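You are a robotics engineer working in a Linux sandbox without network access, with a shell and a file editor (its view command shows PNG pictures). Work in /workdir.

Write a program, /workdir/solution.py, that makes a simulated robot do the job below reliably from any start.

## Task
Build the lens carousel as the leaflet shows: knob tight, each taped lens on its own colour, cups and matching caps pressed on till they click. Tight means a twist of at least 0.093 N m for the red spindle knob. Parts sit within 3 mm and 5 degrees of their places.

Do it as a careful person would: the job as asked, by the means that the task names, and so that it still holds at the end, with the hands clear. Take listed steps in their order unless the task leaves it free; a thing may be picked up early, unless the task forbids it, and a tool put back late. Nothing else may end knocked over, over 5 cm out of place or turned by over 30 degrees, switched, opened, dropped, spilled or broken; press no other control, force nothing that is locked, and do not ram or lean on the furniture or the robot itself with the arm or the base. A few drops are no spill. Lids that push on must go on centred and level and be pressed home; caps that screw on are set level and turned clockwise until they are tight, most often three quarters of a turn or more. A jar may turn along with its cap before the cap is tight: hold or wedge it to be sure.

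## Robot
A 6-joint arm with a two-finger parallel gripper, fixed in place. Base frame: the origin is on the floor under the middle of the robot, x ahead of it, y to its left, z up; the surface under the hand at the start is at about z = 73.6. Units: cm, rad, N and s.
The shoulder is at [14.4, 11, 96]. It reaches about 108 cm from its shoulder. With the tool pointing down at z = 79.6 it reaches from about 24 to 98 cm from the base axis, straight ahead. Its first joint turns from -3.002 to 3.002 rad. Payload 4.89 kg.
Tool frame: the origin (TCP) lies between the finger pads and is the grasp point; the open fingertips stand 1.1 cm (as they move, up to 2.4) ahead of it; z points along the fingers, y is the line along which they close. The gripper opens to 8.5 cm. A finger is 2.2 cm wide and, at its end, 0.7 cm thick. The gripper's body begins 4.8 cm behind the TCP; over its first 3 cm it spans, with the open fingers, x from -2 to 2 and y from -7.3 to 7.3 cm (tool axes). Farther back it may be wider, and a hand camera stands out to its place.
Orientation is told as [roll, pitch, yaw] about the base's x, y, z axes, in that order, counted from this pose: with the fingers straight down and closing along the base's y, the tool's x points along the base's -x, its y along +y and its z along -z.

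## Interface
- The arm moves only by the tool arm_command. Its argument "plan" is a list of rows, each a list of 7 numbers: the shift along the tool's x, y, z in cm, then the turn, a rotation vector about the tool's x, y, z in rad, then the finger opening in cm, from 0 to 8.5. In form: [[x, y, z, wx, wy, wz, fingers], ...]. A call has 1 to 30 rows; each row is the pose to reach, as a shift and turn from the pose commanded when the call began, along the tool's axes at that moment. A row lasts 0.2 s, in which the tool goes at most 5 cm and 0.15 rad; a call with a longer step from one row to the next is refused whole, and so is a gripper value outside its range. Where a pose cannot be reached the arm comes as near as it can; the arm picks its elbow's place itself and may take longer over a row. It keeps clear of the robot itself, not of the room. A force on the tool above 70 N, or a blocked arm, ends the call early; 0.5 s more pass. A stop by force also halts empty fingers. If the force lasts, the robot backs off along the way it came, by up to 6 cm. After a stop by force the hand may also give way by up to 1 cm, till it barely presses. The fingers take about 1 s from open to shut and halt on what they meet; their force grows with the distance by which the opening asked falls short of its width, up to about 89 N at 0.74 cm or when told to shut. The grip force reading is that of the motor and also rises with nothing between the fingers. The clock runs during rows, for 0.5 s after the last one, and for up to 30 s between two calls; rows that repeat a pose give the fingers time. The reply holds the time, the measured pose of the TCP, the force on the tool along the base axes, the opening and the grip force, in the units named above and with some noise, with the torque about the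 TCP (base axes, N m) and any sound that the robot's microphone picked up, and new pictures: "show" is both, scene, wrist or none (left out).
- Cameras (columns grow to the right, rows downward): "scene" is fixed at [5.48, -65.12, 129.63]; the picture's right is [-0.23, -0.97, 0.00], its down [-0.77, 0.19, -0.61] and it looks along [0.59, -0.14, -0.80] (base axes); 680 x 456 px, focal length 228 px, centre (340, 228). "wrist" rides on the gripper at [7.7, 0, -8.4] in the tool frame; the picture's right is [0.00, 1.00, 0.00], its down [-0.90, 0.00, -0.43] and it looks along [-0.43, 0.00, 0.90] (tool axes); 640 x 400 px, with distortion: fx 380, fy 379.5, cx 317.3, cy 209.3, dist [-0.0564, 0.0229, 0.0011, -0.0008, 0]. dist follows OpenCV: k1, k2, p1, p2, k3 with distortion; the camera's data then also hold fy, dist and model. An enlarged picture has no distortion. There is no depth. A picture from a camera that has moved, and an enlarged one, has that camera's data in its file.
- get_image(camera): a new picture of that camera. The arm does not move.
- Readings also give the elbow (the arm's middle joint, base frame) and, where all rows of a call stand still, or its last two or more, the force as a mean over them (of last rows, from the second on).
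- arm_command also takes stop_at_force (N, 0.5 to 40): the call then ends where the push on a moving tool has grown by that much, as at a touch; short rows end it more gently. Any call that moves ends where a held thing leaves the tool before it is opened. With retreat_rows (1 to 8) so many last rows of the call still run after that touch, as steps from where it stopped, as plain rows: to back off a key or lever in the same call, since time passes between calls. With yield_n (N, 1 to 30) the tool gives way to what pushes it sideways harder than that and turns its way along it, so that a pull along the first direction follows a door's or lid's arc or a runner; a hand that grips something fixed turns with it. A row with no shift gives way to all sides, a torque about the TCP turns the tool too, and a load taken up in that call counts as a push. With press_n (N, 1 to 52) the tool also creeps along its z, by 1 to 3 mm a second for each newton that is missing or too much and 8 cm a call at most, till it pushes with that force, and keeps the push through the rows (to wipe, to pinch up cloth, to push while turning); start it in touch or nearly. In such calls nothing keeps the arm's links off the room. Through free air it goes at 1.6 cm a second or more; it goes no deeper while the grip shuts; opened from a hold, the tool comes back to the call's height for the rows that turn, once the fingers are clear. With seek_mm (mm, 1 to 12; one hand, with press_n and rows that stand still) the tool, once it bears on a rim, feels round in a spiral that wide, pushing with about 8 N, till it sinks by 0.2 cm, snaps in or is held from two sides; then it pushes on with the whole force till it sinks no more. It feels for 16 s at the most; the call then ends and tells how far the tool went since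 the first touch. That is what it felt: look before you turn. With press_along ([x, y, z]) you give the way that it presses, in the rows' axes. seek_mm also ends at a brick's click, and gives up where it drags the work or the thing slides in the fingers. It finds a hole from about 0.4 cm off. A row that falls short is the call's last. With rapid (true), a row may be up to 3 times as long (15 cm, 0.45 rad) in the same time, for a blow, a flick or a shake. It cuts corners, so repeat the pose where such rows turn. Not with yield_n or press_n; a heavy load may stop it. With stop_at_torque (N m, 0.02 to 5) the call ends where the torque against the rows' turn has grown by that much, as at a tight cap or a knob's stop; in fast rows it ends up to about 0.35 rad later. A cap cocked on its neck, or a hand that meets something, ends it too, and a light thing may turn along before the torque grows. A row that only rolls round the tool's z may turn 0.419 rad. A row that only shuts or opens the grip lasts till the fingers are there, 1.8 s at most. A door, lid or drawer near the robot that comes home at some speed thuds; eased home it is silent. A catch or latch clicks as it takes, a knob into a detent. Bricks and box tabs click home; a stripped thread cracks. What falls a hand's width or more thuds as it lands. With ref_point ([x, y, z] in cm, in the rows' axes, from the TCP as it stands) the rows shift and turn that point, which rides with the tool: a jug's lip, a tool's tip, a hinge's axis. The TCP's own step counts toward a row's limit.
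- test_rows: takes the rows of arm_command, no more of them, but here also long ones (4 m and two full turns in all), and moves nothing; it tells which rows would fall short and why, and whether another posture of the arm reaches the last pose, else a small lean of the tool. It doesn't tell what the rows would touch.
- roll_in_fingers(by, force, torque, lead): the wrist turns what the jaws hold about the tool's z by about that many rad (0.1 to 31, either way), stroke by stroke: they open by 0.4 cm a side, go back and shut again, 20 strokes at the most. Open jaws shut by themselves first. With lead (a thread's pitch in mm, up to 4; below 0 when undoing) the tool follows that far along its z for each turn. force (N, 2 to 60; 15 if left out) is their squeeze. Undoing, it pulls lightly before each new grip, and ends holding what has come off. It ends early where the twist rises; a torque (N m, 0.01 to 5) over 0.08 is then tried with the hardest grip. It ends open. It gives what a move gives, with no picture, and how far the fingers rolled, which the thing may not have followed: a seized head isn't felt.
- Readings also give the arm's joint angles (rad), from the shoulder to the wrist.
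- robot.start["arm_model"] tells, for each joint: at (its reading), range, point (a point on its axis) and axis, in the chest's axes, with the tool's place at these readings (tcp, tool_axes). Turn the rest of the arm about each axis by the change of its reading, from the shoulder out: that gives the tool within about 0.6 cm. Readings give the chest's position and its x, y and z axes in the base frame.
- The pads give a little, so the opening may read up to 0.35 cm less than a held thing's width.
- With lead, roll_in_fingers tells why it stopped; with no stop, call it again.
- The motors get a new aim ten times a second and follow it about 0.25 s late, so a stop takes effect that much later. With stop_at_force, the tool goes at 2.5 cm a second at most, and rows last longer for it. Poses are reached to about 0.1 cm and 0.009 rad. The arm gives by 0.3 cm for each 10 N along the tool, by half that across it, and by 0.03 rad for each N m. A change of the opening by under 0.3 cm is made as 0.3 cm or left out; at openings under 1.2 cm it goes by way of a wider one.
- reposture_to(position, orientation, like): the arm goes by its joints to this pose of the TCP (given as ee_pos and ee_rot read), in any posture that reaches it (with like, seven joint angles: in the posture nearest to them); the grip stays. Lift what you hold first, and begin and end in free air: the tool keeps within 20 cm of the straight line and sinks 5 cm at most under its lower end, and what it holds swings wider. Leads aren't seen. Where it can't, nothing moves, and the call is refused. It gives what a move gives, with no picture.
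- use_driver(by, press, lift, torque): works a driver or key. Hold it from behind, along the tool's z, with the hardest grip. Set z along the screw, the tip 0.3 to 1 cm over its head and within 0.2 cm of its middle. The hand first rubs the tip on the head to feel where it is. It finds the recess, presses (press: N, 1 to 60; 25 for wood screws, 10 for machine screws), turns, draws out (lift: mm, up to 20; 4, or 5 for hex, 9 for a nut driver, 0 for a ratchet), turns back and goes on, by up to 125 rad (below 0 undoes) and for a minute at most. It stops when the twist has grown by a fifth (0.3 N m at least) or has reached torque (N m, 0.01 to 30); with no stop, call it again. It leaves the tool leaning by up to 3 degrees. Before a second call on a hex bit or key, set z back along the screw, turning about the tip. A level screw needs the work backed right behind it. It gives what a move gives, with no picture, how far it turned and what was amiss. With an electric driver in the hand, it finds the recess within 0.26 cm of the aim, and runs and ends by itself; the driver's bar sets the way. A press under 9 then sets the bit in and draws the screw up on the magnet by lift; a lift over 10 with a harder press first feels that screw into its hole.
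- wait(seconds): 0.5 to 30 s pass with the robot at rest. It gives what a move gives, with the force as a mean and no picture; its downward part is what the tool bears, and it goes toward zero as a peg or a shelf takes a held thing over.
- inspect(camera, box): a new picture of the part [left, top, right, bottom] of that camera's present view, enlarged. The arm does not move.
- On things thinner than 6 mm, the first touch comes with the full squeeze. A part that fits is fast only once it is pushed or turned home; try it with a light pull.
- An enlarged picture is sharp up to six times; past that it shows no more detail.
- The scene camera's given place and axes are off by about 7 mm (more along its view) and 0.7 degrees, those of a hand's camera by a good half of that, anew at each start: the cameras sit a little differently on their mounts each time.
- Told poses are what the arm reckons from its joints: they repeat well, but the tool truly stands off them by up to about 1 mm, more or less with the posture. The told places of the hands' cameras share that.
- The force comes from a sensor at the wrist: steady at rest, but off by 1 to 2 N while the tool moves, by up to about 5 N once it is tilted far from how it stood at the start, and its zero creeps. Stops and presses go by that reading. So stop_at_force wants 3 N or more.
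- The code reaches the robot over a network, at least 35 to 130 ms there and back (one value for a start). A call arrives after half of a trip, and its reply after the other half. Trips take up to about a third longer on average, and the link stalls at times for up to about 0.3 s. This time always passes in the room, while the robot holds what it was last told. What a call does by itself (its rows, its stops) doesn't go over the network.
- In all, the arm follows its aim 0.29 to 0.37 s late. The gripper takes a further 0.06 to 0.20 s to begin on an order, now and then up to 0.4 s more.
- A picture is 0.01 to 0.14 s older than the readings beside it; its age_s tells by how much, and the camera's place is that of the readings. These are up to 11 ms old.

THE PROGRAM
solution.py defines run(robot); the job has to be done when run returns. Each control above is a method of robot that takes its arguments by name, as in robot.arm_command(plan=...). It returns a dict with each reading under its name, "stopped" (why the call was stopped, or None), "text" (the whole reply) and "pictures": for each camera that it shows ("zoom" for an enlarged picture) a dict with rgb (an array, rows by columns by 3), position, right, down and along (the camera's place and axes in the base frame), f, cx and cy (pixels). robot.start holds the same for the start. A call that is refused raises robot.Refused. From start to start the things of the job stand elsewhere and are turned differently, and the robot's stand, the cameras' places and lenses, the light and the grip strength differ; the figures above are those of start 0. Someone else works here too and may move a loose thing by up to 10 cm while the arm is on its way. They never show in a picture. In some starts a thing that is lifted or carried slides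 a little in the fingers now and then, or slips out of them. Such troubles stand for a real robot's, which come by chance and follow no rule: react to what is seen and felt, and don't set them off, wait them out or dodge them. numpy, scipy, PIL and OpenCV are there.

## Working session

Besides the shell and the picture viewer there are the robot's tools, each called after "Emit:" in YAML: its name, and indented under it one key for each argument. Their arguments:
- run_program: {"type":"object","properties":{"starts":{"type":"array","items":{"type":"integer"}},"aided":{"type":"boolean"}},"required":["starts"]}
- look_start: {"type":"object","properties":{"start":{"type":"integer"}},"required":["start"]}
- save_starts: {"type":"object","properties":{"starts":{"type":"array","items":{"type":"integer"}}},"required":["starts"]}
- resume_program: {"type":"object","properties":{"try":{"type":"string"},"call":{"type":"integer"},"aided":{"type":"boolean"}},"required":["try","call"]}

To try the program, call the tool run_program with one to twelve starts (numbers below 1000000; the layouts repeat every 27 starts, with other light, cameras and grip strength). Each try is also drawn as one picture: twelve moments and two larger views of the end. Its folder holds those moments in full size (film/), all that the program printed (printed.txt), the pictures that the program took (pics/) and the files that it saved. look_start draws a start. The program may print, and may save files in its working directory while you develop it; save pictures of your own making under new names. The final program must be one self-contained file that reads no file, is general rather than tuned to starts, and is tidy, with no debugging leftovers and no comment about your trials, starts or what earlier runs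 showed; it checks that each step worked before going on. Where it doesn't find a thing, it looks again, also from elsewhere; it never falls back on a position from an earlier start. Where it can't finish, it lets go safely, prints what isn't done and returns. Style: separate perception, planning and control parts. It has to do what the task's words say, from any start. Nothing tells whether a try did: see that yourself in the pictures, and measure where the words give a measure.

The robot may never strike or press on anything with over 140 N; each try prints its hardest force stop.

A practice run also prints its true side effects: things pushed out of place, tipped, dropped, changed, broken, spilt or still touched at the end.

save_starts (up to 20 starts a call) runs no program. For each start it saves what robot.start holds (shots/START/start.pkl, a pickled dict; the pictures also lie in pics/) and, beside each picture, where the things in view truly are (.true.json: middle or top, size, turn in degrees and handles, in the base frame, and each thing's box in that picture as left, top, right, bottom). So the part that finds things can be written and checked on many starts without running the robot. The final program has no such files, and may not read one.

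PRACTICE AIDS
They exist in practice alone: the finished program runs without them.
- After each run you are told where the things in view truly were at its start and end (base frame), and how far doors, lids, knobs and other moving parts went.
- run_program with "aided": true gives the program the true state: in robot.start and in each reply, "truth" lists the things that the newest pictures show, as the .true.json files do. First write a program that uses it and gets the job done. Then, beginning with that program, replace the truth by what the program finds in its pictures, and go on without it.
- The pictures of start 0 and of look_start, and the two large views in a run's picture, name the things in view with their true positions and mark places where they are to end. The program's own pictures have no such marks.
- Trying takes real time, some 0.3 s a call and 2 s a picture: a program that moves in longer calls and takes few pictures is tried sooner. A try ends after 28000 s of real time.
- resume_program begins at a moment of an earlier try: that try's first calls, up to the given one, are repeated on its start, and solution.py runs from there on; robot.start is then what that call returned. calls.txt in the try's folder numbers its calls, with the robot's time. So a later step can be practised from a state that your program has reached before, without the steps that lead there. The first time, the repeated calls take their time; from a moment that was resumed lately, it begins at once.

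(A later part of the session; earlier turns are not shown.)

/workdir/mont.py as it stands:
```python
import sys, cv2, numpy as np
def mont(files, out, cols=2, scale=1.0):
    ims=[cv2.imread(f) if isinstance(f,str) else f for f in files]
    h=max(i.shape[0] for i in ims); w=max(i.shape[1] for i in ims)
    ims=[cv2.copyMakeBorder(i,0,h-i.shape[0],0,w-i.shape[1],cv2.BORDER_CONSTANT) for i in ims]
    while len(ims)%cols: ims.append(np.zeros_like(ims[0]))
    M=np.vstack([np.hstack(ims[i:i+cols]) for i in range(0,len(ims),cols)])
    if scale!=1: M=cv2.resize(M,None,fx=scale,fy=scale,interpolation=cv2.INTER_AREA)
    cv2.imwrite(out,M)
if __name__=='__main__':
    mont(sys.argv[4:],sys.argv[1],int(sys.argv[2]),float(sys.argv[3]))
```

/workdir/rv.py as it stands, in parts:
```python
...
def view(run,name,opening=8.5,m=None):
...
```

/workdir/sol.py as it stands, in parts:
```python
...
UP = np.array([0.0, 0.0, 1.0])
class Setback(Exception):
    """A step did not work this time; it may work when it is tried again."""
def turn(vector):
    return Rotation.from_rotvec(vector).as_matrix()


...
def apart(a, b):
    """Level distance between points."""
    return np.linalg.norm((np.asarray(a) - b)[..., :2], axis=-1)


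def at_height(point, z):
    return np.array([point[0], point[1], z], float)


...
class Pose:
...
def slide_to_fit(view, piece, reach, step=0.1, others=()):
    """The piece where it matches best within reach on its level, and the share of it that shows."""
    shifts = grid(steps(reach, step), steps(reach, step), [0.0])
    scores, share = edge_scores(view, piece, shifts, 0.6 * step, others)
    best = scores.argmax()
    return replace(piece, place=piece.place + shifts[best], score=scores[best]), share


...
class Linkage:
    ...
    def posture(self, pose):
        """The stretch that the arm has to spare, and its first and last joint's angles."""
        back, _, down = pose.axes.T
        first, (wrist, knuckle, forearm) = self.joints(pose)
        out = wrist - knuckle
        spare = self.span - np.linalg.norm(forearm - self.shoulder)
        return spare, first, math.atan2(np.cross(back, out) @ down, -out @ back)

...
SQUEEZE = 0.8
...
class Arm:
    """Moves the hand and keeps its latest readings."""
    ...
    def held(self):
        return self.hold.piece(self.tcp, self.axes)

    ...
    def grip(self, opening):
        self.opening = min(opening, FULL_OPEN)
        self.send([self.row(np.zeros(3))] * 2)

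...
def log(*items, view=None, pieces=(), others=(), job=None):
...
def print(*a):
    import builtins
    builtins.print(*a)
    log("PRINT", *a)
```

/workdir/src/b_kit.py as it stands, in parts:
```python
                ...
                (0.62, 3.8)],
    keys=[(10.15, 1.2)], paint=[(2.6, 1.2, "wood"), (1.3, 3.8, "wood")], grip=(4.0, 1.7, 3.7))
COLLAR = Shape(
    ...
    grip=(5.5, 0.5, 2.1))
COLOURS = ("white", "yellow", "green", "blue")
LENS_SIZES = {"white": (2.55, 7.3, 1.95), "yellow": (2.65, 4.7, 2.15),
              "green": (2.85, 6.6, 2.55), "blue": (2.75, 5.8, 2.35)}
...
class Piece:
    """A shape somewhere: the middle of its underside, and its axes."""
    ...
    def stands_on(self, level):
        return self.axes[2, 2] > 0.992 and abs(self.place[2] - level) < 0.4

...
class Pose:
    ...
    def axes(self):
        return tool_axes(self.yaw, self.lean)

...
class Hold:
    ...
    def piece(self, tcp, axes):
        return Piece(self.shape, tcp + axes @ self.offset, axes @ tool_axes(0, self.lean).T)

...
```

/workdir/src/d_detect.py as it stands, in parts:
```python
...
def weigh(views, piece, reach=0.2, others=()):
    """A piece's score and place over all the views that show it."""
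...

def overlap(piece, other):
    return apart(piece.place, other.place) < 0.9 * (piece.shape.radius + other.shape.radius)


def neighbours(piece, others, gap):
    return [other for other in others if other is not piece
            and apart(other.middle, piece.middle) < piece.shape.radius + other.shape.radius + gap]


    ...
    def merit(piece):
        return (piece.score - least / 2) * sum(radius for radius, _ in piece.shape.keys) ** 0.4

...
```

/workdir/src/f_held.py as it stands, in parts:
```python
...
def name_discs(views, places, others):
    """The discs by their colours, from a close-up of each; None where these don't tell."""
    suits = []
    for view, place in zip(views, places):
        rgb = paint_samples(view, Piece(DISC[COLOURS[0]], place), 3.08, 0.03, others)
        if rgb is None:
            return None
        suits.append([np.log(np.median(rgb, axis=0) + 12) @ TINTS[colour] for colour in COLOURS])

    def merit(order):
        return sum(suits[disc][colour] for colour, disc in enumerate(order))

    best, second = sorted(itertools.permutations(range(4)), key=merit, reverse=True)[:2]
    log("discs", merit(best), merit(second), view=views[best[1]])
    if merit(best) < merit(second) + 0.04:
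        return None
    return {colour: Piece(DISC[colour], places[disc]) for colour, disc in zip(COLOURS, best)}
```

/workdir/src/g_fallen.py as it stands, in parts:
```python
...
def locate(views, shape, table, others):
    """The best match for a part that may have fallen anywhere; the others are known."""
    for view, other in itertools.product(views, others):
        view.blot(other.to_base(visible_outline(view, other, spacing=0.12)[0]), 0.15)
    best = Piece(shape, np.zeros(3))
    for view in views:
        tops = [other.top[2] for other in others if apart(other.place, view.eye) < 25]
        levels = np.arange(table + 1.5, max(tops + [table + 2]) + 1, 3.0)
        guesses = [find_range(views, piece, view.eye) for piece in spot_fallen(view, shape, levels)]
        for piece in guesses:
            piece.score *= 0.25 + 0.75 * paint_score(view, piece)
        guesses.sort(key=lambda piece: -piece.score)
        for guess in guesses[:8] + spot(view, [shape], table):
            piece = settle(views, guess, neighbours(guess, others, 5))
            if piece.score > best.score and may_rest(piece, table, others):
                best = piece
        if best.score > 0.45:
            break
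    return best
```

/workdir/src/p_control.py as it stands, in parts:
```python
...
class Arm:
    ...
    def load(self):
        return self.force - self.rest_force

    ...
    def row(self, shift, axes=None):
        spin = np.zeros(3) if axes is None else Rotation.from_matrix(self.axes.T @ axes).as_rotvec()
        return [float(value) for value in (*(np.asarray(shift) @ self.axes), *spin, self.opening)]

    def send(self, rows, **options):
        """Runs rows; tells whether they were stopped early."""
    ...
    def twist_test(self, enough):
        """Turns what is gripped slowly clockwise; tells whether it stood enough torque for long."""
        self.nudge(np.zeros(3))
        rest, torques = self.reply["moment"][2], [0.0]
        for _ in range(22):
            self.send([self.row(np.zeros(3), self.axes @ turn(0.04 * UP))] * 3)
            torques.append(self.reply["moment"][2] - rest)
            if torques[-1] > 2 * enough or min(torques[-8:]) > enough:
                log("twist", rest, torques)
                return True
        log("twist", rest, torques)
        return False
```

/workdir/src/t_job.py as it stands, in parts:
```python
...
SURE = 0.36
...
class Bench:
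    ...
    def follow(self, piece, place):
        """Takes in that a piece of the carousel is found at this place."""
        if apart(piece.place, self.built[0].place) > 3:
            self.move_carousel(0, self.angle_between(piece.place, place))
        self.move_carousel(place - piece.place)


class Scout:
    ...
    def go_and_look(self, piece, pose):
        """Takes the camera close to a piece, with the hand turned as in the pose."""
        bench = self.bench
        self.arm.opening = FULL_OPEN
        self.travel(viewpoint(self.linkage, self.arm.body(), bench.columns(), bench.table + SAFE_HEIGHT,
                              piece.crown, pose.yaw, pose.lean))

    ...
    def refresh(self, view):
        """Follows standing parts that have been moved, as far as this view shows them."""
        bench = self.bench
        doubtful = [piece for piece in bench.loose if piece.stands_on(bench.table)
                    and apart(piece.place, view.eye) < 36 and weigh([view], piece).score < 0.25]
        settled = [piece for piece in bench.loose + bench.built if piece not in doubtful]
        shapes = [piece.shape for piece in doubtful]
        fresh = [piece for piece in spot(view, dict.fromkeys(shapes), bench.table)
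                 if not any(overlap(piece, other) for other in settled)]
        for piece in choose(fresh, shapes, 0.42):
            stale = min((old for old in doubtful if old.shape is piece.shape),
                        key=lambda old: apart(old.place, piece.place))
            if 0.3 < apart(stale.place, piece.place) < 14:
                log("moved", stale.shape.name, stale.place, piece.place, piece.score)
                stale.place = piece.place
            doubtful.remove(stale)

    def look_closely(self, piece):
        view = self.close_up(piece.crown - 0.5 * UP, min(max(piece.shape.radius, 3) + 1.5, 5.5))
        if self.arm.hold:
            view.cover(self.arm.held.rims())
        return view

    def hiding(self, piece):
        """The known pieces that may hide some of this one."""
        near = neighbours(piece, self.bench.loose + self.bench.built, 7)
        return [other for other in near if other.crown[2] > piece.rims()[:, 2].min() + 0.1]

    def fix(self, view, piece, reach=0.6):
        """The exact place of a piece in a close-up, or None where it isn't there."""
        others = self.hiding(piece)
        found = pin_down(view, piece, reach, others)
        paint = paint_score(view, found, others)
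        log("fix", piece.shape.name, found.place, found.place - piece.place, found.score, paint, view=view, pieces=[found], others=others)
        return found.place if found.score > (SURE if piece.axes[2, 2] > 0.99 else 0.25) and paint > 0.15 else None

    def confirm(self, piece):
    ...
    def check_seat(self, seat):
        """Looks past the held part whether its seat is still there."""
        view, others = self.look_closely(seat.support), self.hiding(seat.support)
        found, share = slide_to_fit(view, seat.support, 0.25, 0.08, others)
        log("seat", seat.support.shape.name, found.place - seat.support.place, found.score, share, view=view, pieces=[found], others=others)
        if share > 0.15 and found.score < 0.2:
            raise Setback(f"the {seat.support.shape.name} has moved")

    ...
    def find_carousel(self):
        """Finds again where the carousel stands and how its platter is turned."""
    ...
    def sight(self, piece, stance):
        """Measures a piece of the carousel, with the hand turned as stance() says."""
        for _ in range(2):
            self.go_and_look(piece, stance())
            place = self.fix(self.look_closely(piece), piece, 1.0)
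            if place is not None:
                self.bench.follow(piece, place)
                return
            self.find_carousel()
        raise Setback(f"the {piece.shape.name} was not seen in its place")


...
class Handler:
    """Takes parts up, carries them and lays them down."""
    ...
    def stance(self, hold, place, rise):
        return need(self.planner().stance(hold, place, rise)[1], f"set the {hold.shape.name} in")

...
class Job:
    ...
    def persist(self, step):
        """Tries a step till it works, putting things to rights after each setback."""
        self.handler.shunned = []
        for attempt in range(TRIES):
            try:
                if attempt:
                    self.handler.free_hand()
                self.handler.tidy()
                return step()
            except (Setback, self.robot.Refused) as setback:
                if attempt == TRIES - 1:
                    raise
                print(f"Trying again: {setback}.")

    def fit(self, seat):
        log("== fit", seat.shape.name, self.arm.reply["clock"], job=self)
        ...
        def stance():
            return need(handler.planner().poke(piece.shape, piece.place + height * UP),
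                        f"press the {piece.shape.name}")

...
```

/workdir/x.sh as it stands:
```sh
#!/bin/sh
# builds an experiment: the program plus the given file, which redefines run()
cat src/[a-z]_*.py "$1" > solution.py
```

View /workdir/tmp/m.png

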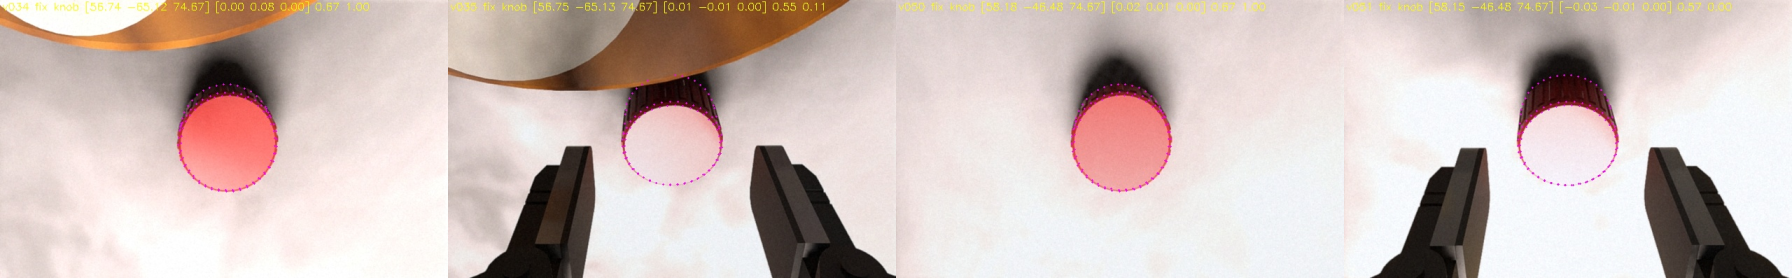

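```bash
cd /workdir && ls runs/025_start8/pics | grep png | grep "^2[012]" | tr '\n' ' '; ls runs/025_start8/pics/*.png | wc -l; sed -n 214,223p runs/025_start8/calls.txt; python3 mont.py tmp/m.png 4 0.7 runs/025_start8/v030.jpg runs/025_start8/v031.jpg runs/025_start3/v040.jpg runs/025_start3/v041.jpg runs/025_start17/v036.jpg runs/025_start17/v037.jpg runs/025_start6/v031.jpg runs/025_start16/v032.jpg
```

```text
204_zoom.png 206_zoom.png 208_wrist.png 209_zoom.png 212_zoom.png 219_zoom.png 221_zoom.png 224_zoom.png 190
214 489.8 s arm_command
215 491.6 s arm_command
216 491.6 s inspect
217 494.0 s arm_command
218 494.1 s get_image
219 494.3 s inspect
220 494.4 s inspect
221 494.5 s inspect
222 494.6 s inspect
223 497.3 s arm_command
```

View /workdir/tmp/m.png

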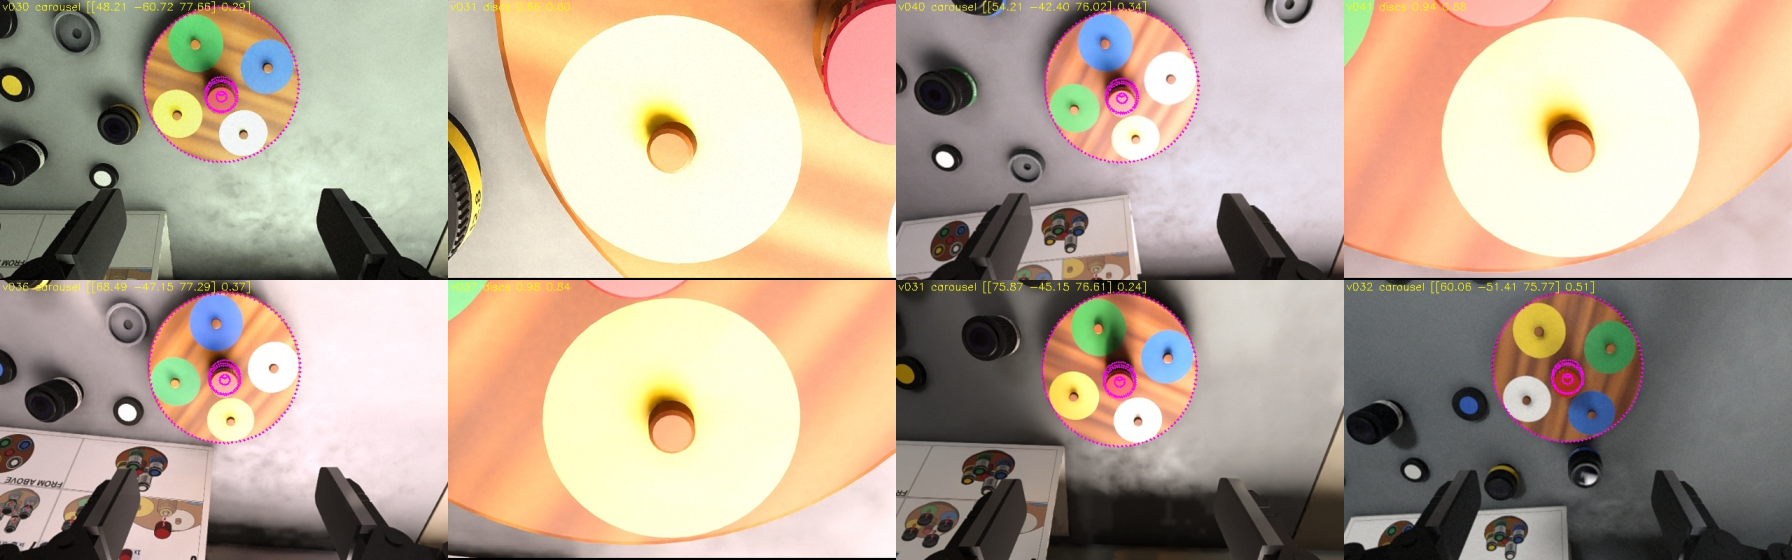

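```bash
cd /workdir && python3 - <<'E'
import pickle
s=pickle.load(open('shots/0/start.pkl','rb'))
print(s['arm_model']['range'])
E
python3 - <<'E'
import re
def sub(f,a,b):
    s=open(f).read()
    assert s.count(a)==1,(f,a,s.count(a))
    open(f,'w').write(s.replace(a,b))
J='/workdir/src/t_job.py'
sub(J,'''        return found.place if found.score > (SURE if piece.axes[2, 2] > 0.99 else 0.25) and paint > 0.15 else None
''','''        enough = 0.33 if piece.axes[2, 2] > 0.99 else 0.23
        return found.place if found.score * (0.7 + 0.3 * paint) > enough else None
''')
sub(J,'''        doubtful = [piece for piece in bench.loose if piece.stands_on(bench.table)
                    and apart(piece.place, view.eye) < 36 and weigh([view], piece).score < 0.25]
''','''        doubtful = [piece for piece in bench.loose
                    if piece.stands_on(bench.table) and is_missing(view, piece, self.hiding(piece))]
''')
sub('/workdir/src/d_detect.py','''def overlap(piece, other):''','''def is_missing(view, piece, others):
    """Whether the view ought to show the piece, and doesn't."""
    found, share = slide_to_fit(view, piece, 0.25, 0.08, others)
    return share > 0.22 and found.score < 0.22


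def overlap(piece, other):''')
sub(J,'''        view, others = self.look_closely(seat.support), self.hiding(seat.support)
        found, share = slide_to_fit(view, seat.support, 0.25, 0.08, others)
        log("seat", seat.support.shape.name, found.place - seat.support.place, found.score, share, view=view, pieces=[found], others=others)
        if share > 0.15 and found.score < 0.2:
''','''        if is_missing(self.look_closely(seat.support), seat.support, self.hiding(seat.support)):
''')
sub('/workdir/src/b_kit.py','''paint=[(2.6, 1.2, "wood"), (1.3, 3.8, "wood")]''','''paint=[(2.6, 1.2, "wood")]''')
sub('/workdir/src/b_kit.py','''COLOURS = ("white", "yellow", "green", "blue")
''','''COLOURS = ("white", "yellow", "green", "blue")  # clockwise round the platter
''')
H='/workdir/src/f_held.py'
sub(H,'''    best, second = sorted(itertools.permutations(range(4)), key=merit, reverse=True)[:2]
''','''    best, second = sorted(((first - np.arange(4)) % 4 for first in range(4)), key=merit, reverse=True)[:2]
''')
sub(H,"merit(second) + 0.04","merit(second) + 0.1")
sub('/workdir/src/g_fallen.py','''        if best.score > 0.45:
            break
    return best
''','''        if best.score > 0.45:
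            break
    upright = weigh(views, Piece(shape, at_height(best.middle, table)), 0.3, neighbours(best, others, 5))
    return upright if upright.score > best.score - 0.06 * (best.axes[2, 2] > 0.95) else best
''')
sub('/workdir/src/p_control.py','''        for _ in range(22):
            self.send([self.row(np.zeros(3), self.axes @ turn(0.04 * UP))] * 3)''','''        for _ in range(36):
            self.send([self.row(np.zeros(3), self.axes @ turn(0.025 * UP))] * 3)''')
sub('/workdir/src/p_control.py',"min(torques[-8:])","min(torques[-13:])")
E
cat > /workdir/ed.py <<'E'
def sub(f,a,b):
    f='/workdir/src/'+f
    s=open(f).read()
    assert s.count(a)==1,(f,a,s.count(a))
    open(f,'w').write(s.replace(a,b))
E
cd /workdir; grep -n "shunned" src/*.py
```

```text
[[-2.96706, 2.96706], [-1.65806, 1.95477], [0.0, 0.0], [0.03491, 2.86234], [-1.15192, 4.76475], [-2.96706, 2.96706], [-3.05433, 3.05433]]
src/m_plan.py:147:    """Chooses holds and poses among the columns. Yaws that have failed are shunned."""
src/m_plan.py:149:    def __init__(self, linkage, table, columns, shunned):
src/m_plan.py:150:        self.linkage, self.table, self.columns, self.shunned = linkage, table, columns, shunned
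src/m_plan.py:163:                + sum(1.5 for yaw in self.shunned if abs(wrap(pose.yaw - yaw)) < 0.5))
src/t_job.py:357:        self.shunned = []
src/t_job.py:360:        return Planner(self.linkage, self.bench.table, self.bench.columns(without), self.shunned)
src/t_job.py:404:            self.shunned.append(pose.yaw)
src/t_job.py:506:        self.handler.shunned = []
src/t_job.py:594:        self.handler.shunned.append(arm.pose.yaw)
src/t_job.py:618:            handler.shunned.append(pose.yaw)
```

```bash
cd /workdir && python3 - <<'E'
from ed import sub
J='t_job.py'
sub(J,'''        """Measures a piece of the carousel, with the hand turned as stance() says."""
        for _ in range(2):
            self.go_and_look(piece, stance())
            place = self.fix(self.look_closely(piece), piece, 1.0)
            if place is not None:
                self.bench.follow(piece, place)
                return
            self.find_carousel()
        raise Setback(f"the {piece.shape.name} was not seen in its place")
''','''        """Measures a piece of the carousel, with the hand turned as stance() says, or else crosswise."""
        def seen_from(pose):
            self.go_and_look(piece, pose)
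            place = self.fix(self.look_closely(piece), piece, 1.0)
            if place is not None:
                self.bench.follow(piece, place)
            return place is not None

        if not seen_from(stance()):
            self.find_carousel()
            pose = stance()
            crosswise = Pose(pose.tcp, pose.yaw + math.copysign(1.5, self.linkage.posture(pose)[2]), 0)
            if not (seen_from(pose) or seen_from(crosswise)):
                raise Setback(f"the {piece.shape.name} was not seen in its place")
''')
sub(J,"            self.shunned.append(pose.yaw)\n","")
sub(J,"        self.handler.shunned.append(arm.pose.yaw)\n","")
sub(J,"            handler.shunned.append(pose.yaw)\n","")
sub(J,'''                print(f"Trying again: {setback}.")
''','''                print(f"Trying again: {setback}.")
                self.handler.shunned.append(self.arm.pose.yaw)
''')
E
cat > e2.py <<'E'


# fault injection for practice: the fingers open on the way now and then
_follow = Arm.follow
_rng = [None]
_armed = [False]
_pick = Handler.pick


def _pick2(self, piece, plan):
    if _rng[0] is None:
        _rng[0] = np.random.default_rng(int(self.scout.first_view.rgb.sum()) + 1)
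    _pick(self, piece, plan)
    _armed[0] = _rng[0].random() < 0.33


def _follow2(self, poses):
    poses = list(poses)
    if self.hold and _armed[0] and len(poses) > 6:
        _armed[0] = False
        k = int(_rng[0].integers(2, len(poses) - 1))
        _follow(self, poses[:k] + [poses[k - 1]])
        log("INJECT", self.hold.shape.name, self.held.place)
        held, self.hold = self.held, None
        self.opening = min(self.width + 1.0, 8.5)
        self.send([self.row(p.tcp - self.tcp, p.axes) for p in poses[k:k + 1]])
        self.grip(held.shape.width - SQUEEZE)
        self.dropped = held
        raise Setback("INJECTED drop of " + held.shape.name)
    _follow(self, poses)


Handler.pick = _pick2
Arm.follow = _follow2
E
sh x.sh e2.py; python3 -c "import solution"; cat runs/025*/log.txt | grep "^hold" | tr -d '[]' | awk '{d=sqrt($2*$2+$3*$3+$4*$4); if (d>0.22 || $5>0.035 || $5<-0.035) print}' | head -20
```

```text
hold 0.01 -0.00 0.14 0.13 0.58 3.13 @v047
hold -0.05 0.02 -0.46 -0.01 0.71 5.59 @v125
hold 0.19 0.00 1.51 0.01 0.58 5.25 @v091
```

Emit:
run_program:
  starts: [7,11,13,14,15,19]

```text
start 7: the program ran to its end; ended at 2356 s after 1071 calls; force stops 0; side effects: none; picture: runs/026_start7/film.png
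truly, at the start (base frame, cm): iron carousel foot middle [55.8, -51.0, 78.8], turned -44.0 degrees; nylon glide ring middle [55.5, -27.6, 75.2], turned 159.0 degrees; pegged wooden platter middle [76.3, -36.3, 76.5], turned 105.0 degrees; brass collar middle [65.4, -20.8, 75.0], turned -91.0 degrees; blue-taped lens middle [19.5, -43.5, 77.5], turned 27.0 degrees; green-taped lens middle [21.7, -56.3, 77.9], turned -133.0 degrees; yellow-taped lens middle [39.1, -55.9, 77.0], turned -175.0 degrees; white-taped lens middle [15.4, -81.0, 78.3], turned -101.0 degrees; red spindle knob middle [44.9, -22.2, 75.6], turned -16.0 degrees; grey lens cup middle [37.7, -29.6, 75.7], turned -79.0 degrees; blue-dotted cap middle [36.8, -68.8, 75.2], turned 139.0 degrees; grey lens cup middle [43.3, -41.0, 75.7], turned 58.0 degrees; green-dotted cap middle [14.3, -62.2, 75.2], turned 35.0 degrees; grey lens cup middle [28.8, -40.7, 75.7], turned -3.0 degrees; yellow-dotted cap middle [14.8, -51.3, 75.2], turned -157.0 degrees; grey lens cup middle [47.6, -62.9, 75.7], turned 95.0 degrees
truly, at the end (base frame, cm): iron carousel foot middle [55.9, -51.0, 78.8], turned -44.0 degrees; pegged wooden platter middle [55.8, -51.0, 79.3], turned 85.0 degrees; blue-taped lens middle [58.5, -56.5, 83.6], turned 57.0 degrees; green-taped lens middle [60.9, -46.8, 82.9], turned -95.0 degrees; yellow-taped lens middle [51.6, -45.9, 82.0], turned -160.0 degrees; white-taped lens middle [50.8, -55.3, 83.3], turned -61.0 degrees; red spindle knob middle [55.9, -51.0, 83.1], turned -79.0 degrees; grey lens cup middle [60.9, -46.8, 79.7], turned -137.0 degrees; blue-dotted cap middle [36.8, -68.8, 75.2], turned 139.0 degrees; grey lens cup middle [51.6, -45.9, 79.7], turned 68.0 degrees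; green-dotted cap middle [14.3, -62.2, 75.2], turned 35.0 degrees; yellow-dotted cap middle [14.8, -51.3, 75.2], turned -157.0 degrees; grey lens cup middle [50.8, -55.2, 79.7], turned 97.0 degrees; white-dotted cap middle [23.8, -64.8, 75.2], turned 142.0 degrees; lab box inner wall middle [-2.1, -80.7, 74.8], turned to 0.0 degrees (shut 90.0, open 0.0); lab box wall top middle [-4.2, -82.5, 74.8], turned to -0.0 degrees (shut 90.0, open 0.0)
truly, parts that move: lab box inner wall turns from 90 (shut) to 0 (open) degrees: 0 at the start, 0 to 0 on the way, 0 at the end; lab box wall top turns from 90 (shut) to 0 (open) degrees: -0 at the start, -0 to -0 on the way, -0 at the end
Trying again: INJECTED drop of collar.
Trying again: INJECTED drop of knob.
Trying again: INJECTED drop of cup.
Trying again: INJECTED drop of white-taped lens.
Trying again: INJECTED drop of green-taped lens.
Trying again: INJECTED drop of blue-taped lens.
Trying again: the blue-taped lens slipped out of the fingers.
Trying again: INJECTED drop of blue-taped lens.
Trying again: a pose was out of reach.
Trying again: INJECTED drop of blue-taped lens.
Trying again: INJECTED drop of blue-taped lens.
Trying again: the blue-taped lens was not found.
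Stopped, as the blue-taped lens was not found. Not done: blue-taped lens, white-dotted cap, yellow-dotted cap, green-dotted cap, blue-dotted cap.

start 11: the program ran to its end; ended at 1762 s after 978 calls; force stops 0; side effects: none; picture: runs/026_start11/film.png
truly, at the start (base frame, cm): iron carousel foot middle [70.2, -33.1, 79.0], turned -125.0 degrees; nylon glide ring middle [68.9, -1.6, 75.4], turned 69.0 degrees; pegged wooden platter middle [93.3, -22.7, 76.7], turned -129.0 degrees; brass collar middle [75.5, -10.9, 75.2], turned -119.0 degrees; blue-taped lens middle [54.9, -33.8, 77.7], turned 53.0 degrees; green-taped lens middle [49.8, -53.1, 78.1], turned 41.0 degrees; yellow-taped lens middle [66.8, -54.9, 77.2], turned -5.0 degrees; white-taped lens middle [58.5, -47.6, 78.5], turned -77.0 degrees; red spindle knob middle [79.5, -2.2, 75.8], turned -130.0 degrees; grey lens cup middle [85.1, -42.0, 75.9], turned 111.0 degrees; blue-dotted cap middle [52.6, -71.3, 75.4], turned 152.0 degrees; grey lens cup middle [48.1, -28.1, 75.9], turned 77.0 degrees; green-dotted cap middle [42.3, -40.3, 75.4], turned -36.0 degrees; grey lens cup middle [55.6, -18.1, 75.9], turned 19.0 degrees; yellow-dotted cap middle [51.1, -42.4, 75.4], turned -128.0 degrees; grey lens cup middle [56.4, -60.0, 75.9], turned -1.0 degrees
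truly, at the end (base frame, cm): pegged wooden platter middle [70.1, -33.0, 79.5], turned 158.0 degrees; brass collar middle [70.1, -33.0, 81.8], turned -126.0 degrees; blue-taped lens middle [76.3, -30.4, 82.8], turned 109.0 degrees; green-taped lens middle [67.6, -26.9, 83.2], turned 66.0 degrees; yellow-taped lens middle [64.0, -35.5, 82.2], turned 23.0 degrees; white-taped lens middle [72.7, -39.1, 83.5], turned -3.0 degrees; red spindle knob middle [70.1, -33.0, 83.3], turned -160.0 degrees; grey lens cup middle [72.7, -39.1, 79.9], turned -39.0 degrees; blue-dotted cap middle [76.3, -30.4, 85.5], turned -175.0 degrees; grey lens cup middle [67.6, -26.9, 79.9], turned 94.0 degrees; green-dotted cap middle [67.6, -26.9, 86.3], turned -3.0 degrees; grey lens cup middle [64.0, -35.5, 79.9], turned 40.0 degrees; yellow-dotted cap middle [64.0, -35.5, 84.4], turned -108.0 degrees; grey lens cup middle [76.2, -30.4, 79.9], turned 28.0 degrees; white-dotted cap middle [72.7, -39.1, 87.0], turned -91.0 degrees
Trying again: INJECTED drop of glide ring.
Trying again: INJECTED drop of platter.
Trying again: INJECTED drop of collar.
Trying again: INJECTED drop of cup.
Trying again: the cup is not where it was.
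Trying again: INJECTED drop of cup.
Trying again: INJECTED drop of white-taped lens.
Trying again: INJECTED drop of white-dotted cap.
The carousel is built.

start 13: the program ran to its end; ended at 1721 s after 965 calls; force stops 0; side effects: none; picture: runs/026_start13/film.png
truly, at the start (base frame, cm): iron carousel foot middle [68.3, -52.0, 78.1], turned -51.0 degrees; nylon glide ring middle [72.4, -12.5, 74.5], turned 127.0 degrees; pegged wooden platter middle [81.4, -29.7, 75.8], turned -143.0 degrees; brass collar middle [49.8, -30.0, 74.3], turned -113.0 degrees; blue-taped lens middle [50.6, -46.8, 76.8], turned -21.0 degrees; green-taped lens middle [40.4, -58.3, 77.2], turned -172.0 degrees; yellow-taped lens middle [29.3, -43.8, 76.2], turned 7.0 degrees; white-taped lens middle [38.5, -74.0, 77.5], turned -38.0 degrees; red spindle knob middle [57.3, -24.9, 74.9], turned -100.0 degrees; grey lens cup middle [58.5, -36.7, 74.9], turned -22.0 degrees; blue-dotted cap middle [29.2, -74.8, 74.5], turned 134.0 degrees; grey lens cup middle [61.4, -12.6, 74.9], turned -140.0 degrees; green-dotted cap middle [18.7, -68.1, 74.5], turned 62.0 degrees; grey lens cup middle [40.6, -32.9, 74.9], turned -54.0 degrees; yellow-dotted cap middle [19.4, -51.4, 74.5], turned 129.0 degrees; grey lens cup middle [25.0, -56.4, 74.9], turned 137.0 degrees
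truly, at the end (base frame, cm): pegged wooden platter middle [68.3, -51.9, 78.6], turned -167.0 degrees; brass collar middle [68.3, -52.0, 80.9], turned -17.0 degrees; blue-taped lens middle [71.7, -46.3, 81.8], turned 31.0 degrees; green-taped lens middle [62.7, -48.5, 82.2], turned -156.0 degrees; yellow-taped lens middle [64.8, -57.6, 81.2], turned -32.0 degrees; white-taped lens middle [74.0, -55.4, 82.5], turned -14.0 degrees; red spindle knob middle [68.3, -51.9, 82.4], turned -107.0 degrees; grey lens cup middle [73.9, -55.4, 78.9], turned -28.0 degrees; blue-dotted cap middle [71.7, -46.3, 84.5], turned 148.0 degrees; grey lens cup middle [62.7, -48.5, 78.9], turned -162.0 degrees; green-dotted cap middle [62.7, -48.5, 85.3], turned 100.0 degrees; grey lens cup middle [64.8, -57.6, 78.9], turned -78.0 degrees; yellow-dotted cap middle [64.8, -57.6, 83.4], turned 167.0 degrees; grey lens cup middle [71.7, -46.3, 78.9], turned 134.0 degrees; white-dotted cap middle [74.0, -55.4, 86.0], turned 118.0 degrees
Trying again: INJECTED drop of collar.
Trying again: INJECTED drop of blue-taped lens.
Trying again: the blue-taped lens is not where it was.
Trying again: INJECTED drop of blue-taped lens.
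Trying again: INJECTED drop of white-dotted cap.
Trying again: INJECTED drop of blue-dotted cap.
The carousel is built.

start 14: the program ran to its end; ended at 561 s after 302 calls; force stops 0; side effects: none; picture: runs/026_start14/film.png
truly, at the start (base frame, cm): iron carousel foot middle [63.3, -43.8, 77.4], turned -128.0 degrees; nylon glide ring middle [63.9, -4.4, 73.8], turned -44.0 degrees; pegged wooden platter middle [79.4, -21.2, 75.1], turned -29.0 degrees; brass collar middle [65.1, -31.0, 73.6], turned -92.0 degrees; blue-taped lens middle [37.8, -54.6, 76.1], turned -55.0 degrees; green-taped lens middle [43.2, -77.3, 76.5], turned 0.0 degrees; yellow-taped lens middle [57.6, -57.4, 75.6], turned 46.0 degrees; white-taped lens middle [79.9, -46.1, 76.9], turned 55.0 degrees; red spindle knob middle [74.9, -37.0, 74.2], turned -114.0 degrees; grey lens cup middle [55.7, -29.8, 74.3], turned 75.0 degrees; blue-dotted cap middle [51.0, -66.0, 73.8], turned -88.0 degrees; grey lens cup middle [49.8, -50.7, 74.3], turned -40.0 degrees; green-dotted cap middle [33.8, -64.3, 73.8], turned 168.0 degrees; grey lens cup middle [47.6, -36.1, 74.3], turned -155.0 degrees; yellow-dotted cap middle [54.7, -75.4, 73.8], turned 147.0 degrees; grey lens cup middle [28.9, -74.2, 74.3], turned 5.0 degrees
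truly, at the end (base frame, cm): iron carousel foot middle [63.3, -43.8, 77.4], turned -128.0 degrees; pegged wooden platter middle [63.2, -43.8, 77.9], turned -53.0 degrees; brass collar middle [64.6, -33.2, 74.6], turned -43.0 degrees; blue-taped lens middle [37.8, -54.6, 76.1], turned -55.0 degrees; green-taped lens middle [43.2, -77.3, 76.5], turned 0.0 degrees; yellow-taped lens middle [57.6, -57.4, 75.6], turned 46.0 degrees; white-taped lens middle [79.9, -46.1, 76.9], turned 55.0 degrees; red spindle knob middle [74.9, -37.0, 74.2], turned -114.0 degrees; grey lens cup middle [55.7, -29.8, 74.3], turned 75.0 degrees; blue-dotted cap middle [51.0, -66.0, 73.8], turned -88.0 degrees; grey lens cup middle [49.8, -50.7, 74.3], turned -40.0 degrees; green-dotted cap middle [33.8, -64.3, 73.8], turned 168.0 degrees; grey lens cup middle [47.6, -36.1, 74.3], turned -155.0 degrees; yellow-dotted cap middle [54.7, -75.4, 73.8], turned 147.0 degrees; grey lens cup middle [28.9, -74.2, 74.3], turned 5.0 degrees; white-dotted cap middle [64.4, -65.6, 73.8], turned 119.0 degrees
Trying again: INJECTED drop of collar.
Trying again: the fingers missed the collar.
Trying again: the collar is not where it was.
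Trying again: the collar is not where it was.
Trying again: the fingers missed the collar.
Trying again: the collar is not where it was.
Trying again: the fingers missed the collar.
Stopped, as the collar is not where it was. Not done: collar, knob, cup, cup, cup, cup, white-taped lens, yellow-taped lens, green-taped lens, blue-taped lens, white-dotted cap, yellow-dotted cap, green-dotted cap, blue-dotted cap.

start 15: the program ran to its end; ended at 2277 s after 1188 calls; force stops 0; side effects: none; picture: runs/026_start15/film.png
truly, at the start (base frame, cm): iron carousel foot middle [67.3, -50.6, 78.1], turned -140.0 degrees; nylon glide ring middle [74.9, -17.5, 74.5], turned -117.0 degrees; pegged wooden platter middle [88.0, -31.9, 75.8], turned -50.0 degrees; brass collar middle [46.6, -36.5, 74.3], turned 129.0 degrees; blue-taped lens middle [49.9, -77.3, 76.8], turned 76.0 degrees; green-taped lens middle [44.4, -61.9, 77.2], turned -170.0 degrees; yellow-taped lens middle [51.5, -46.6, 76.3], turned 138.0 degrees; white-taped lens middle [37.2, -82.3, 77.6], turned 153.0 degrees; red spindle knob middle [65.2, -21.5, 74.9], turned 97.0 degrees; grey lens cup middle [67.5, -30.2, 75.0], turned -118.0 degrees; blue-dotted cap middle [36.9, -68.3, 74.5], turned -121.0 degrees; grey lens cup middle [56.8, -36.3, 75.0], turned -59.0 degrees; green-dotted cap middle [29.3, -65.5, 74.5], turned -41.0 degrees; grey lens cup middle [43.2, -43.3, 75.0], turned 46.0 degrees; yellow-dotted cap middle [32.3, -74.6, 74.5], turned -110.0 degrees; grey lens cup middle [37.8, -53.0, 75.0], turned 37.0 degrees
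truly, at the end (base frame, cm): pegged wooden platter middle [67.4, -50.5, 78.6], turned -70.0 degrees; brass collar middle [67.4, -50.5, 80.9], turned 139.0 degrees; blue-taped lens middle [61.5, -47.7, 81.8], turned -104.0 degrees; green-taped lens middle [64.6, -56.4, 82.2], turned 129.0 degrees; yellow-taped lens middle [73.4, -53.4, 81.3], turned 147.0 degrees; white-taped lens middle [70.1, -44.5, 82.6], turned 177.0 degrees; red spindle knob middle [67.3, -50.5, 82.4], turned 19.0 degrees; blue-dotted cap middle [61.5, -47.7, 84.5], turned -99.0 degrees; grey lens cup middle [70.2, -44.5, 79.0], turned -85.0 degrees; green-dotted cap middle [64.6, -56.4, 85.4], turned 38.0 degrees; grey lens cup middle [64.5, -56.5, 79.0], turned 33.0 degrees; yellow-dotted cap middle [73.4, -53.4, 83.5], turned -77.0 degrees; grey lens cup middle [61.4, -47.7, 79.0], turned 52.0 degrees; white-dotted cap middle [70.1, -44.5, 86.1], turned 122.0 degrees
Trying again: INJECTED drop of glide ring.
Trying again: INJECTED drop of knob.
Trying again: INJECTED drop of cup.
Trying again: INJECTED drop of green-taped lens.
Trying again: INJECTED drop of blue-taped lens.
Trying again: the blue-taped lens is not where it was.
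Trying again: the blue-taped lens is not where it was.
Trying again: INJECTED drop of blue-taped lens.
Trying again: the blue-taped lens is not where it was.
Trying again: the blue-taped lens is not where it was.
Trying again: the blue-taped lens is not where it was.
Trying again: INJECTED drop of green-dotted cap.
Trying again: INJECTED drop of blue-dotted cap.
Trying again: INJECTED drop of blue-dotted cap.
Trying again: INJECTED drop of blue-dotted cap.
The carousel is built.

start 19: the program ran to its end; ended at 1574 s after 822 calls; force stops 0; side effects: none; picture: runs/026_start19/film.png
truly, at the start (base frame, cm): iron carousel foot middle [67.1, -44.1, 77.7], turned 161.0 degrees; nylon glide ring middle [68.7, -0.3, 74.1], turned 103.0 degrees; pegged wooden platter middle [75.7, -20.9, 75.4], turned 39.0 degrees; brass collar middle [61.5, -7.1, 73.9], turned -120.0 degrees; blue-taped lens middle [48.2, -71.9, 76.4], turned 118.0 degrees; green-taped lens middle [44.2, -40.7, 76.8], turned 143.0 degrees; yellow-taped lens middle [59.5, -57.5, 75.9], turned -84.0 degrees; white-taped lens middle [21.5, -68.1, 77.2], turned 9.0 degrees; red spindle knob middle [58.8, -32.9, 74.5], turned 25.0 degrees; grey lens cup middle [52.4, -26.5, 74.6], turned 71.0 degrees; blue-dotted cap middle [35.3, -79.4, 74.1], turned -174.0 degrees; grey lens cup middle [41.6, -31.2, 74.6], turned -101.0 degrees; green-dotted cap middle [29.0, -58.9, 74.1], turned 68.0 degrees; grey lens cup middle [34.5, -44.3, 74.6], turned -3.0 degrees; yellow-dotted cap middle [39.4, -60.8, 74.1], turned 46.0 degrees; grey lens cup middle [46.9, -56.5, 74.6], turned -13.0 degrees
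truly, at the end (base frame, cm): iron carousel foot middle [67.0, -44.1, 77.7], turned 149.0 degrees; pegged wooden platter middle [67.1, -44.1, 78.2], turned 9.0 degrees; brass collar middle [67.1, -44.1, 80.5], turned -128.0 degrees; blue-taped lens middle [48.2, -71.9, 76.4], turned 118.0 degrees; green-taped lens middle [44.2, -40.7, 76.8], turned 143.0 degrees; yellow-taped lens middle [52.4, -53.1, 75.9], turned -73.0 degrees; white-taped lens middle [61.7, -40.2, 82.2], turned 89.0 degrees; red spindle knob middle [67.0, -44.1, 82.0], turned 9.0 degrees; grey lens cup middle [61.7, -40.2, 78.6], turned 73.0 degrees; blue-dotted cap middle [35.3, -79.4, 74.1], turned -174.0 degrees; grey lens cup middle [72.4, -48.0, 78.6], turned -86.0 degrees; green-dotted cap middle [29.0, -58.9, 74.1], turned 68.0 degrees; grey lens cup middle [63.1, -49.4, 78.6], turned 20.0 degrees; yellow-dotted cap middle [39.4, -60.8, 74.1], turned 46.0 degrees; grey lens cup middle [71.0, -38.8, 78.6], turned -34.0 degrees; white-dotted cap middle [51.9, -63.4, 74.1], turned 26.0 degrees
Trying again: INJECTED drop of glide ring.
Trying again: INJECTED drop of glide ring.
Trying again: the collar is not where it was.
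Trying again: INJECTED drop of collar.
Trying again: INJECTED drop of collar.
Trying again: the collar is not where it was.
Trying again: the collar was not seen in its place.
Trying again: INJECTED drop of white-taped lens.
Trying again: INJECTED drop of yellow-taped lens.
Trying again: the yellow-taped lens is not where it was.
Trying again: the yellow-taped lens is not where it was.
Trying again: the yellow-taped lens is not where it was.
Trying again: the yellow-taped lens is not where it was.
Trying again: the fingers met something on the way to the yellow-taped lens.
Trying again: the yellow-taped lens is not where it was.
Stopped, as the yellow-taped lens is not where it was. Not done: yellow-taped lens, green-taped lens, blue-taped lens, white-dotted cap, yellow-dotted cap, green-dotted cap, blue-dotted cap.
```

```bash
cd /workdir; grep -v "same/slid" runs/026_start19/log.txt | cut -c1-150 | grep -A200 "INJECT yellow" | head -40;  grep "twist\|rolled" runs/026_start19/log.txt; echo; grep -v "same/slid" runs/026_start14/log.txt | cut -c1-150 | grep -A200 "INJECT collar" | head -24
```

```text
INJECT yellow-taped lens [52.42 -52.99 74.90]
PRINT Trying again: INJECTED drop of yellow-taped lens.
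locate yellow-taped lens [52.31 -53.05 76.24] [-0.18 0.02 -0.98] 0.51 @v123
shift aside yellow-taped lens
fix yellow-taped lens [52.60 -53.08 78.55] [-0.12 0.02 0.00] 0.22 0.39 @v124
PRINT Trying again: the yellow-taped lens is not where it was.
locate yellow-taped lens [52.30 -53.03 76.16] [-0.15 0.05 -0.99] 0.52 @v125
shift aside yellow-taped lens
fix yellow-taped lens [52.74 -53.14 78.49] [0.08 -0.00 0.00] 0.20 0.30 @v126
PRINT Trying again: the yellow-taped lens is not where it was.
locate yellow-taped lens [52.28 -53.06 76.26] [-0.19 -0.00 -0.98] 0.52 @v127
shift aside yellow-taped lens
fix yellow-taped lens [52.54 -53.14 78.57] [-0.18 -0.08 0.00] 0.19 0.51 @v128
PRINT Trying again: the yellow-taped lens is not where it was.
locate yellow-taped lens [52.26 -53.07 76.17] [-0.20 -0.00 -0.98] 0.51 @v129
shift aside yellow-taped lens
fix blue-taped lens [52.06 -52.83 78.48] [-0.67 0.24 0.00] 0.14 0.52 @v130
fix yellow-taped lens [52.72 -53.05 78.48] [-0.01 0.02 0.00] 0.25 0.38 @v131
PRINT Trying again: the yellow-taped lens is not where it was.
locate yellow-taped lens [52.32 -53.04 76.28] [-0.13 0.04 -0.99] 0.53 @v132
shift aside yellow-taped lens
fix yellow-taped lens [52.62 -53.11 78.61] [-0.01 0.04 0.00] 0.36 0.46 @v133
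fix yellow-taped lens [52.70 -53.19 78.61] [0.08 -0.08 0.00] 0.47 0.56 @v134
grasp [51.94 -52.81 77.19] 2.34 -0.90 [37.42 -1.14 2.92] True
PRINT Trying again: the fingers met something on the way to the yellow-taped lens.
locate yellow-taped lens [52.28 -53.04 76.25] [-0.17 0.01 -0.98] 0.52 @v135
shift aside yellow-taped lens
fix yellow-taped lens [52.53 -53.14 78.57] [-0.16 -0.06 0.00] 0.17 0.39 @v136
PRINT Trying again: the yellow-taped lens is not where it was.
locate yellow-taped lens [52.26 -53.07 76.22] [-0.21 -0.01 -0.98] 0.51 @v137
shift aside yellow-taped lens
fix yellow-taped lens [52.45 -53.12 78.52] [-0.30 -0.07 0.00] 0.20 0.49 @v138
PRINT Stopped, as the yellow-taped lens is not where it was. Not done: yellow-taped lens, green-taped lens, blue-taped lens, white-dotted cap, yellow-
rolled [67.04 -44.07 84.23] None 18.33 4.76
rolled [67.03 -44.08 84.03] None 15.71 4.72
rolled [67.04 -44.07 84.03] the twist at the wrist rose to the torque asked for 3.70 4.72
twist 0.00 [0.00 0.29]

INJECT collar [65.11 -32.15 78.47]
PRINT Trying again: INJECTED drop of collar.
locate collar [69.98 -44.48 77.13] [0.05 -0.09 0.99] 0.32 @v018
locate collar [69.83 -44.21 77.17] [0.22 -0.46 0.86] 0.42 @v019
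shift aside collar
fix collar [69.71 -44.00 76.83] [-0.04 0.02 0.00] 0.25 0.94 @v020
fix collar [69.65 -43.95 76.83] [-0.06 0.05 0.00] 0.29 1.00 @v021
grasp [69.79 -44.15 79.59] -4.27 0.00 [14.72 -0.78 -2.80] False
PRINT Trying again: the fingers missed the collar.
locate collar [69.79 -44.37 77.11] [0.40 -0.08 0.91] 0.44 @v022
shift aside collar
fix collar [69.58 -44.32 76.74] [-0.05 0.01 0.00] 0.28 0.93 @v023
fix collar [70.10 -44.44 76.74] [0.52 -0.12 0.00] 0.13 0.63 @v024
PRINT Trying again: the collar is not where it was.
locate collar [69.85 -44.24 77.17] [0.26 -0.40 0.88] 0.44 @v025
shift aside collar
fix collar [69.63 -44.06 76.82] [-0.11 0.01 0.00] 0.28 1.00 @v026
fix collar [69.43 -43.99 76.82] [-0.20 0.07 0.00] 0.20 1.00 @v027
PRINT Trying again: the collar is not where it was.
locate collar [69.79 -44.40 77.16] [0.44 -0.04 0.90] 0.45 @v028
shift aside collar
fix collar [69.41 -44.38 76.81] [-0.20 0.00 0.00] 0.27 0.99 @v029
fix collar [69.25 -44.35 76.81] [-0.16 0.03 0.00] 0.30 1.00 @v030
grasp [69.49 -44.34 79.52] -3.23 0.00 [14.66 -0.78 2.45] False
```

```bash
cd /workdir && grep -v "same/slid" runs/026_start7/log.txt | cut -c1-150 | grep -A200 "INJECT blue" | grep -v "^fix cup\|^carry"| head -60; python3 mont.py tmp/m.png 3 0.9 runs/026_start19/v123.jpg runs/026_start19/v124.jpg runs/026_start14/v018.jpg runs/026_start14/v019.jpg $(ls runs/026_start7/v*.jpg | tail -12 | head -2)
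```

```text
INJECT blue-taped lens [40.34 -59.35 77.71]
PRINT Trying again: INJECTED drop of blue-taped lens.
locate blue-taped lens [41.13 -60.40 77.49] [0.00 0.00 1.00] 0.54 @v108
fix blue-taped lens [41.09 -60.42 74.59] [-0.04 -0.02 0.00] 0.66 0.98 @v110
fix blue-taped lens [41.07 -60.40 74.59] [-0.02 0.03 0.00] 0.63 0.88 @v111
grasp [41.06 -60.40 79.30] -1.67 0 [22.65 -1.24 0.44] False
hold [0.05 -0.05 0.02] 0.01 0.57 5.48 @v112
  stop: stopped in row 11: the held thing left the tool; the commanded pose is now the measured one [49.18 -64.42 83.46] 4.72 None
PRINT Trying again: the blue-taped lens slipped out of the fingers.
locate blue-taped lens [48.14 -64.46 77.49] [0.00 0.00 1.00] 0.47 @v113
fix blue-taped lens [48.11 -64.44 74.59] [-0.03 0.03 0.00] 0.65 0.93 @v115
fix blue-taped lens [48.15 -64.46 74.59] [0.04 -0.02 0.00] 0.63 0.99 @v116
grasp [48.13 -64.45 79.30] -2.56 0 [15.44 -1.17 1.40] False
hold [0.03 -0.01 0.03] 0.00 0.54 5.45 @v117
INJECT blue-taped lens [52.59 -62.18 79.92]
PRINT Trying again: INJECTED drop of blue-taped lens.
locate blue-taped lens [49.32 -71.30 77.45] [0.01 -0.01 -1.00] 0.59 @v118
locate blue-taped lens [49.32 -71.28 77.44] [0.00 -0.00 -1.00] 0.53 @v119
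shift aside blue-taped lens
fix blue-taped lens [49.37 -71.35 80.34] [0.05 -0.08 0.00] 0.59 1.00 @v120
fix blue-taped lens [49.34 -71.30 80.34] [-0.02 0.05 0.00] 0.61 0.61 @v121
grasp [48.90 -70.92 77.69] -3.87 -1.05 [23.92 -1.34 2.81] False
hold [0.03 -0.03 0.01] -0.01 0.60 5.45 @v122
hold [-0.08 0.02 -0.46] 0.24 0.50 5.45 @v123
hold [-0.01 -0.02 0.00] -0.00 0.53 5.45 @v124
locate blue-taped lens [33.51 -55.16 77.41] [-0.58 0.81 0.01] 0.46 @v125
shift aside blue-taped lens
PRINT Trying again: a pose was out of reach.
shift aside blue-taped lens
fix blue-taped lens [35.11 -57.46 77.38] [-0.09 0.05 0.00] 0.53 0.95 @v126
fix blue-taped lens [35.20 -57.55 77.38] [0.09 -0.09 0.00] 0.51 0.99 @v127
grasp [32.56 -53.97 78.55] 2.19 -1.05 [47.34 -1.55 2.81] False
hold [-0.07 -0.02 0.10] 0.00 0.48 5.45 @v128
hold [0.12 -0.02 -0.05] 0.01 0.55 5.45 @v129
hold [0.06 0.01 0.02] 0.00 0.53 5.45 @v130
fix blue-taped lens [31.77 -53.39 74.59] [0.09 0.01 0.00] 0.66 0.99 @v132
fix blue-taped lens [31.76 -53.43 74.59] [-0.01 -0.04 0.00] 0.68 0.95 @v133
grasp [31.74 -53.46 79.28] -0.65 0 [33.41 -1.35 -0.70] False
hold [0.06 -0.02 -0.00] 0.01 0.63 5.45 @v134
INJECT blue-taped lens [44.81 -63.33 77.79]
PRINT Trying again: INJECTED drop of blue-taped lens.
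locate blue-taped lens [45.35 -63.25 77.49] [0.00 0.00 1.00] 0.48 @v135
fix blue-taped lens [45.29 -63.29 74.59] [-0.06 -0.03 0.00] 0.70 0.97 @v137
fix blue-taped lens [45.30 -63.30 74.59] [0.01 -0.01 0.00] 0.64 0.97 @v138
grasp [45.34 -63.27 79.27] 0.09 0 [17.99 -1.20 -1.28] False
hold [0.09 0.00 0.01] 0.01 0.63 5.48 @v139
INJECT blue-taped lens [58.47 -56.46 82.48]
PRINT Trying again: INJECTED drop of blue-taped lens.
locate blue-taped lens [58.38 -56.38 84.16] [-0.09 0.01 1.00] 0.26 @v140
locate blue-taped lens [58.87 -56.19 83.52] [-0.15 -0.14 0.98] 0.33 @v141
locate blue-taped lens [58.57 -56.54 83.93] [-0.01 0.06 1.00] 0.30 @v142
locate blue-taped lens [58.55 -56.42 83.58] [0.00 -0.01 1.00] 0.34 @v143
locate blue-taped lens [58.56 -56.45 83.68] [0.01 0.00 1.00] 0.31 @v144
locate blue-taped lens [43.58 -83.72 78.35] [0.18 0.70 0.69] 0.17 @v145
locate blue-taped lens [96.59 -55.21 78.53] [-0.50 0.63 -0.60] 0.26 @v146
locate blue-taped lens [58.58 -56.19 83.78] [0.15 -0.17 0.98] 0.32 @v147
locate blue-taped lens [55.45 -41.03 77.20] [0.02 -0.91 0.40] 0.15 @v148
locate blue-taped lens [43.80 -49.07 82.78] [-0.20 -0.18 -0.96] 0.17 @v149
locate blue-taped lens [45.51 -49.79 78.20] [-0.14 -0.75 -0.64] 0.18 @v150
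locate blue-taped lens [43.94 -84.19 77.49] [0.00 0.00 1.00] 0.14 @v151
```

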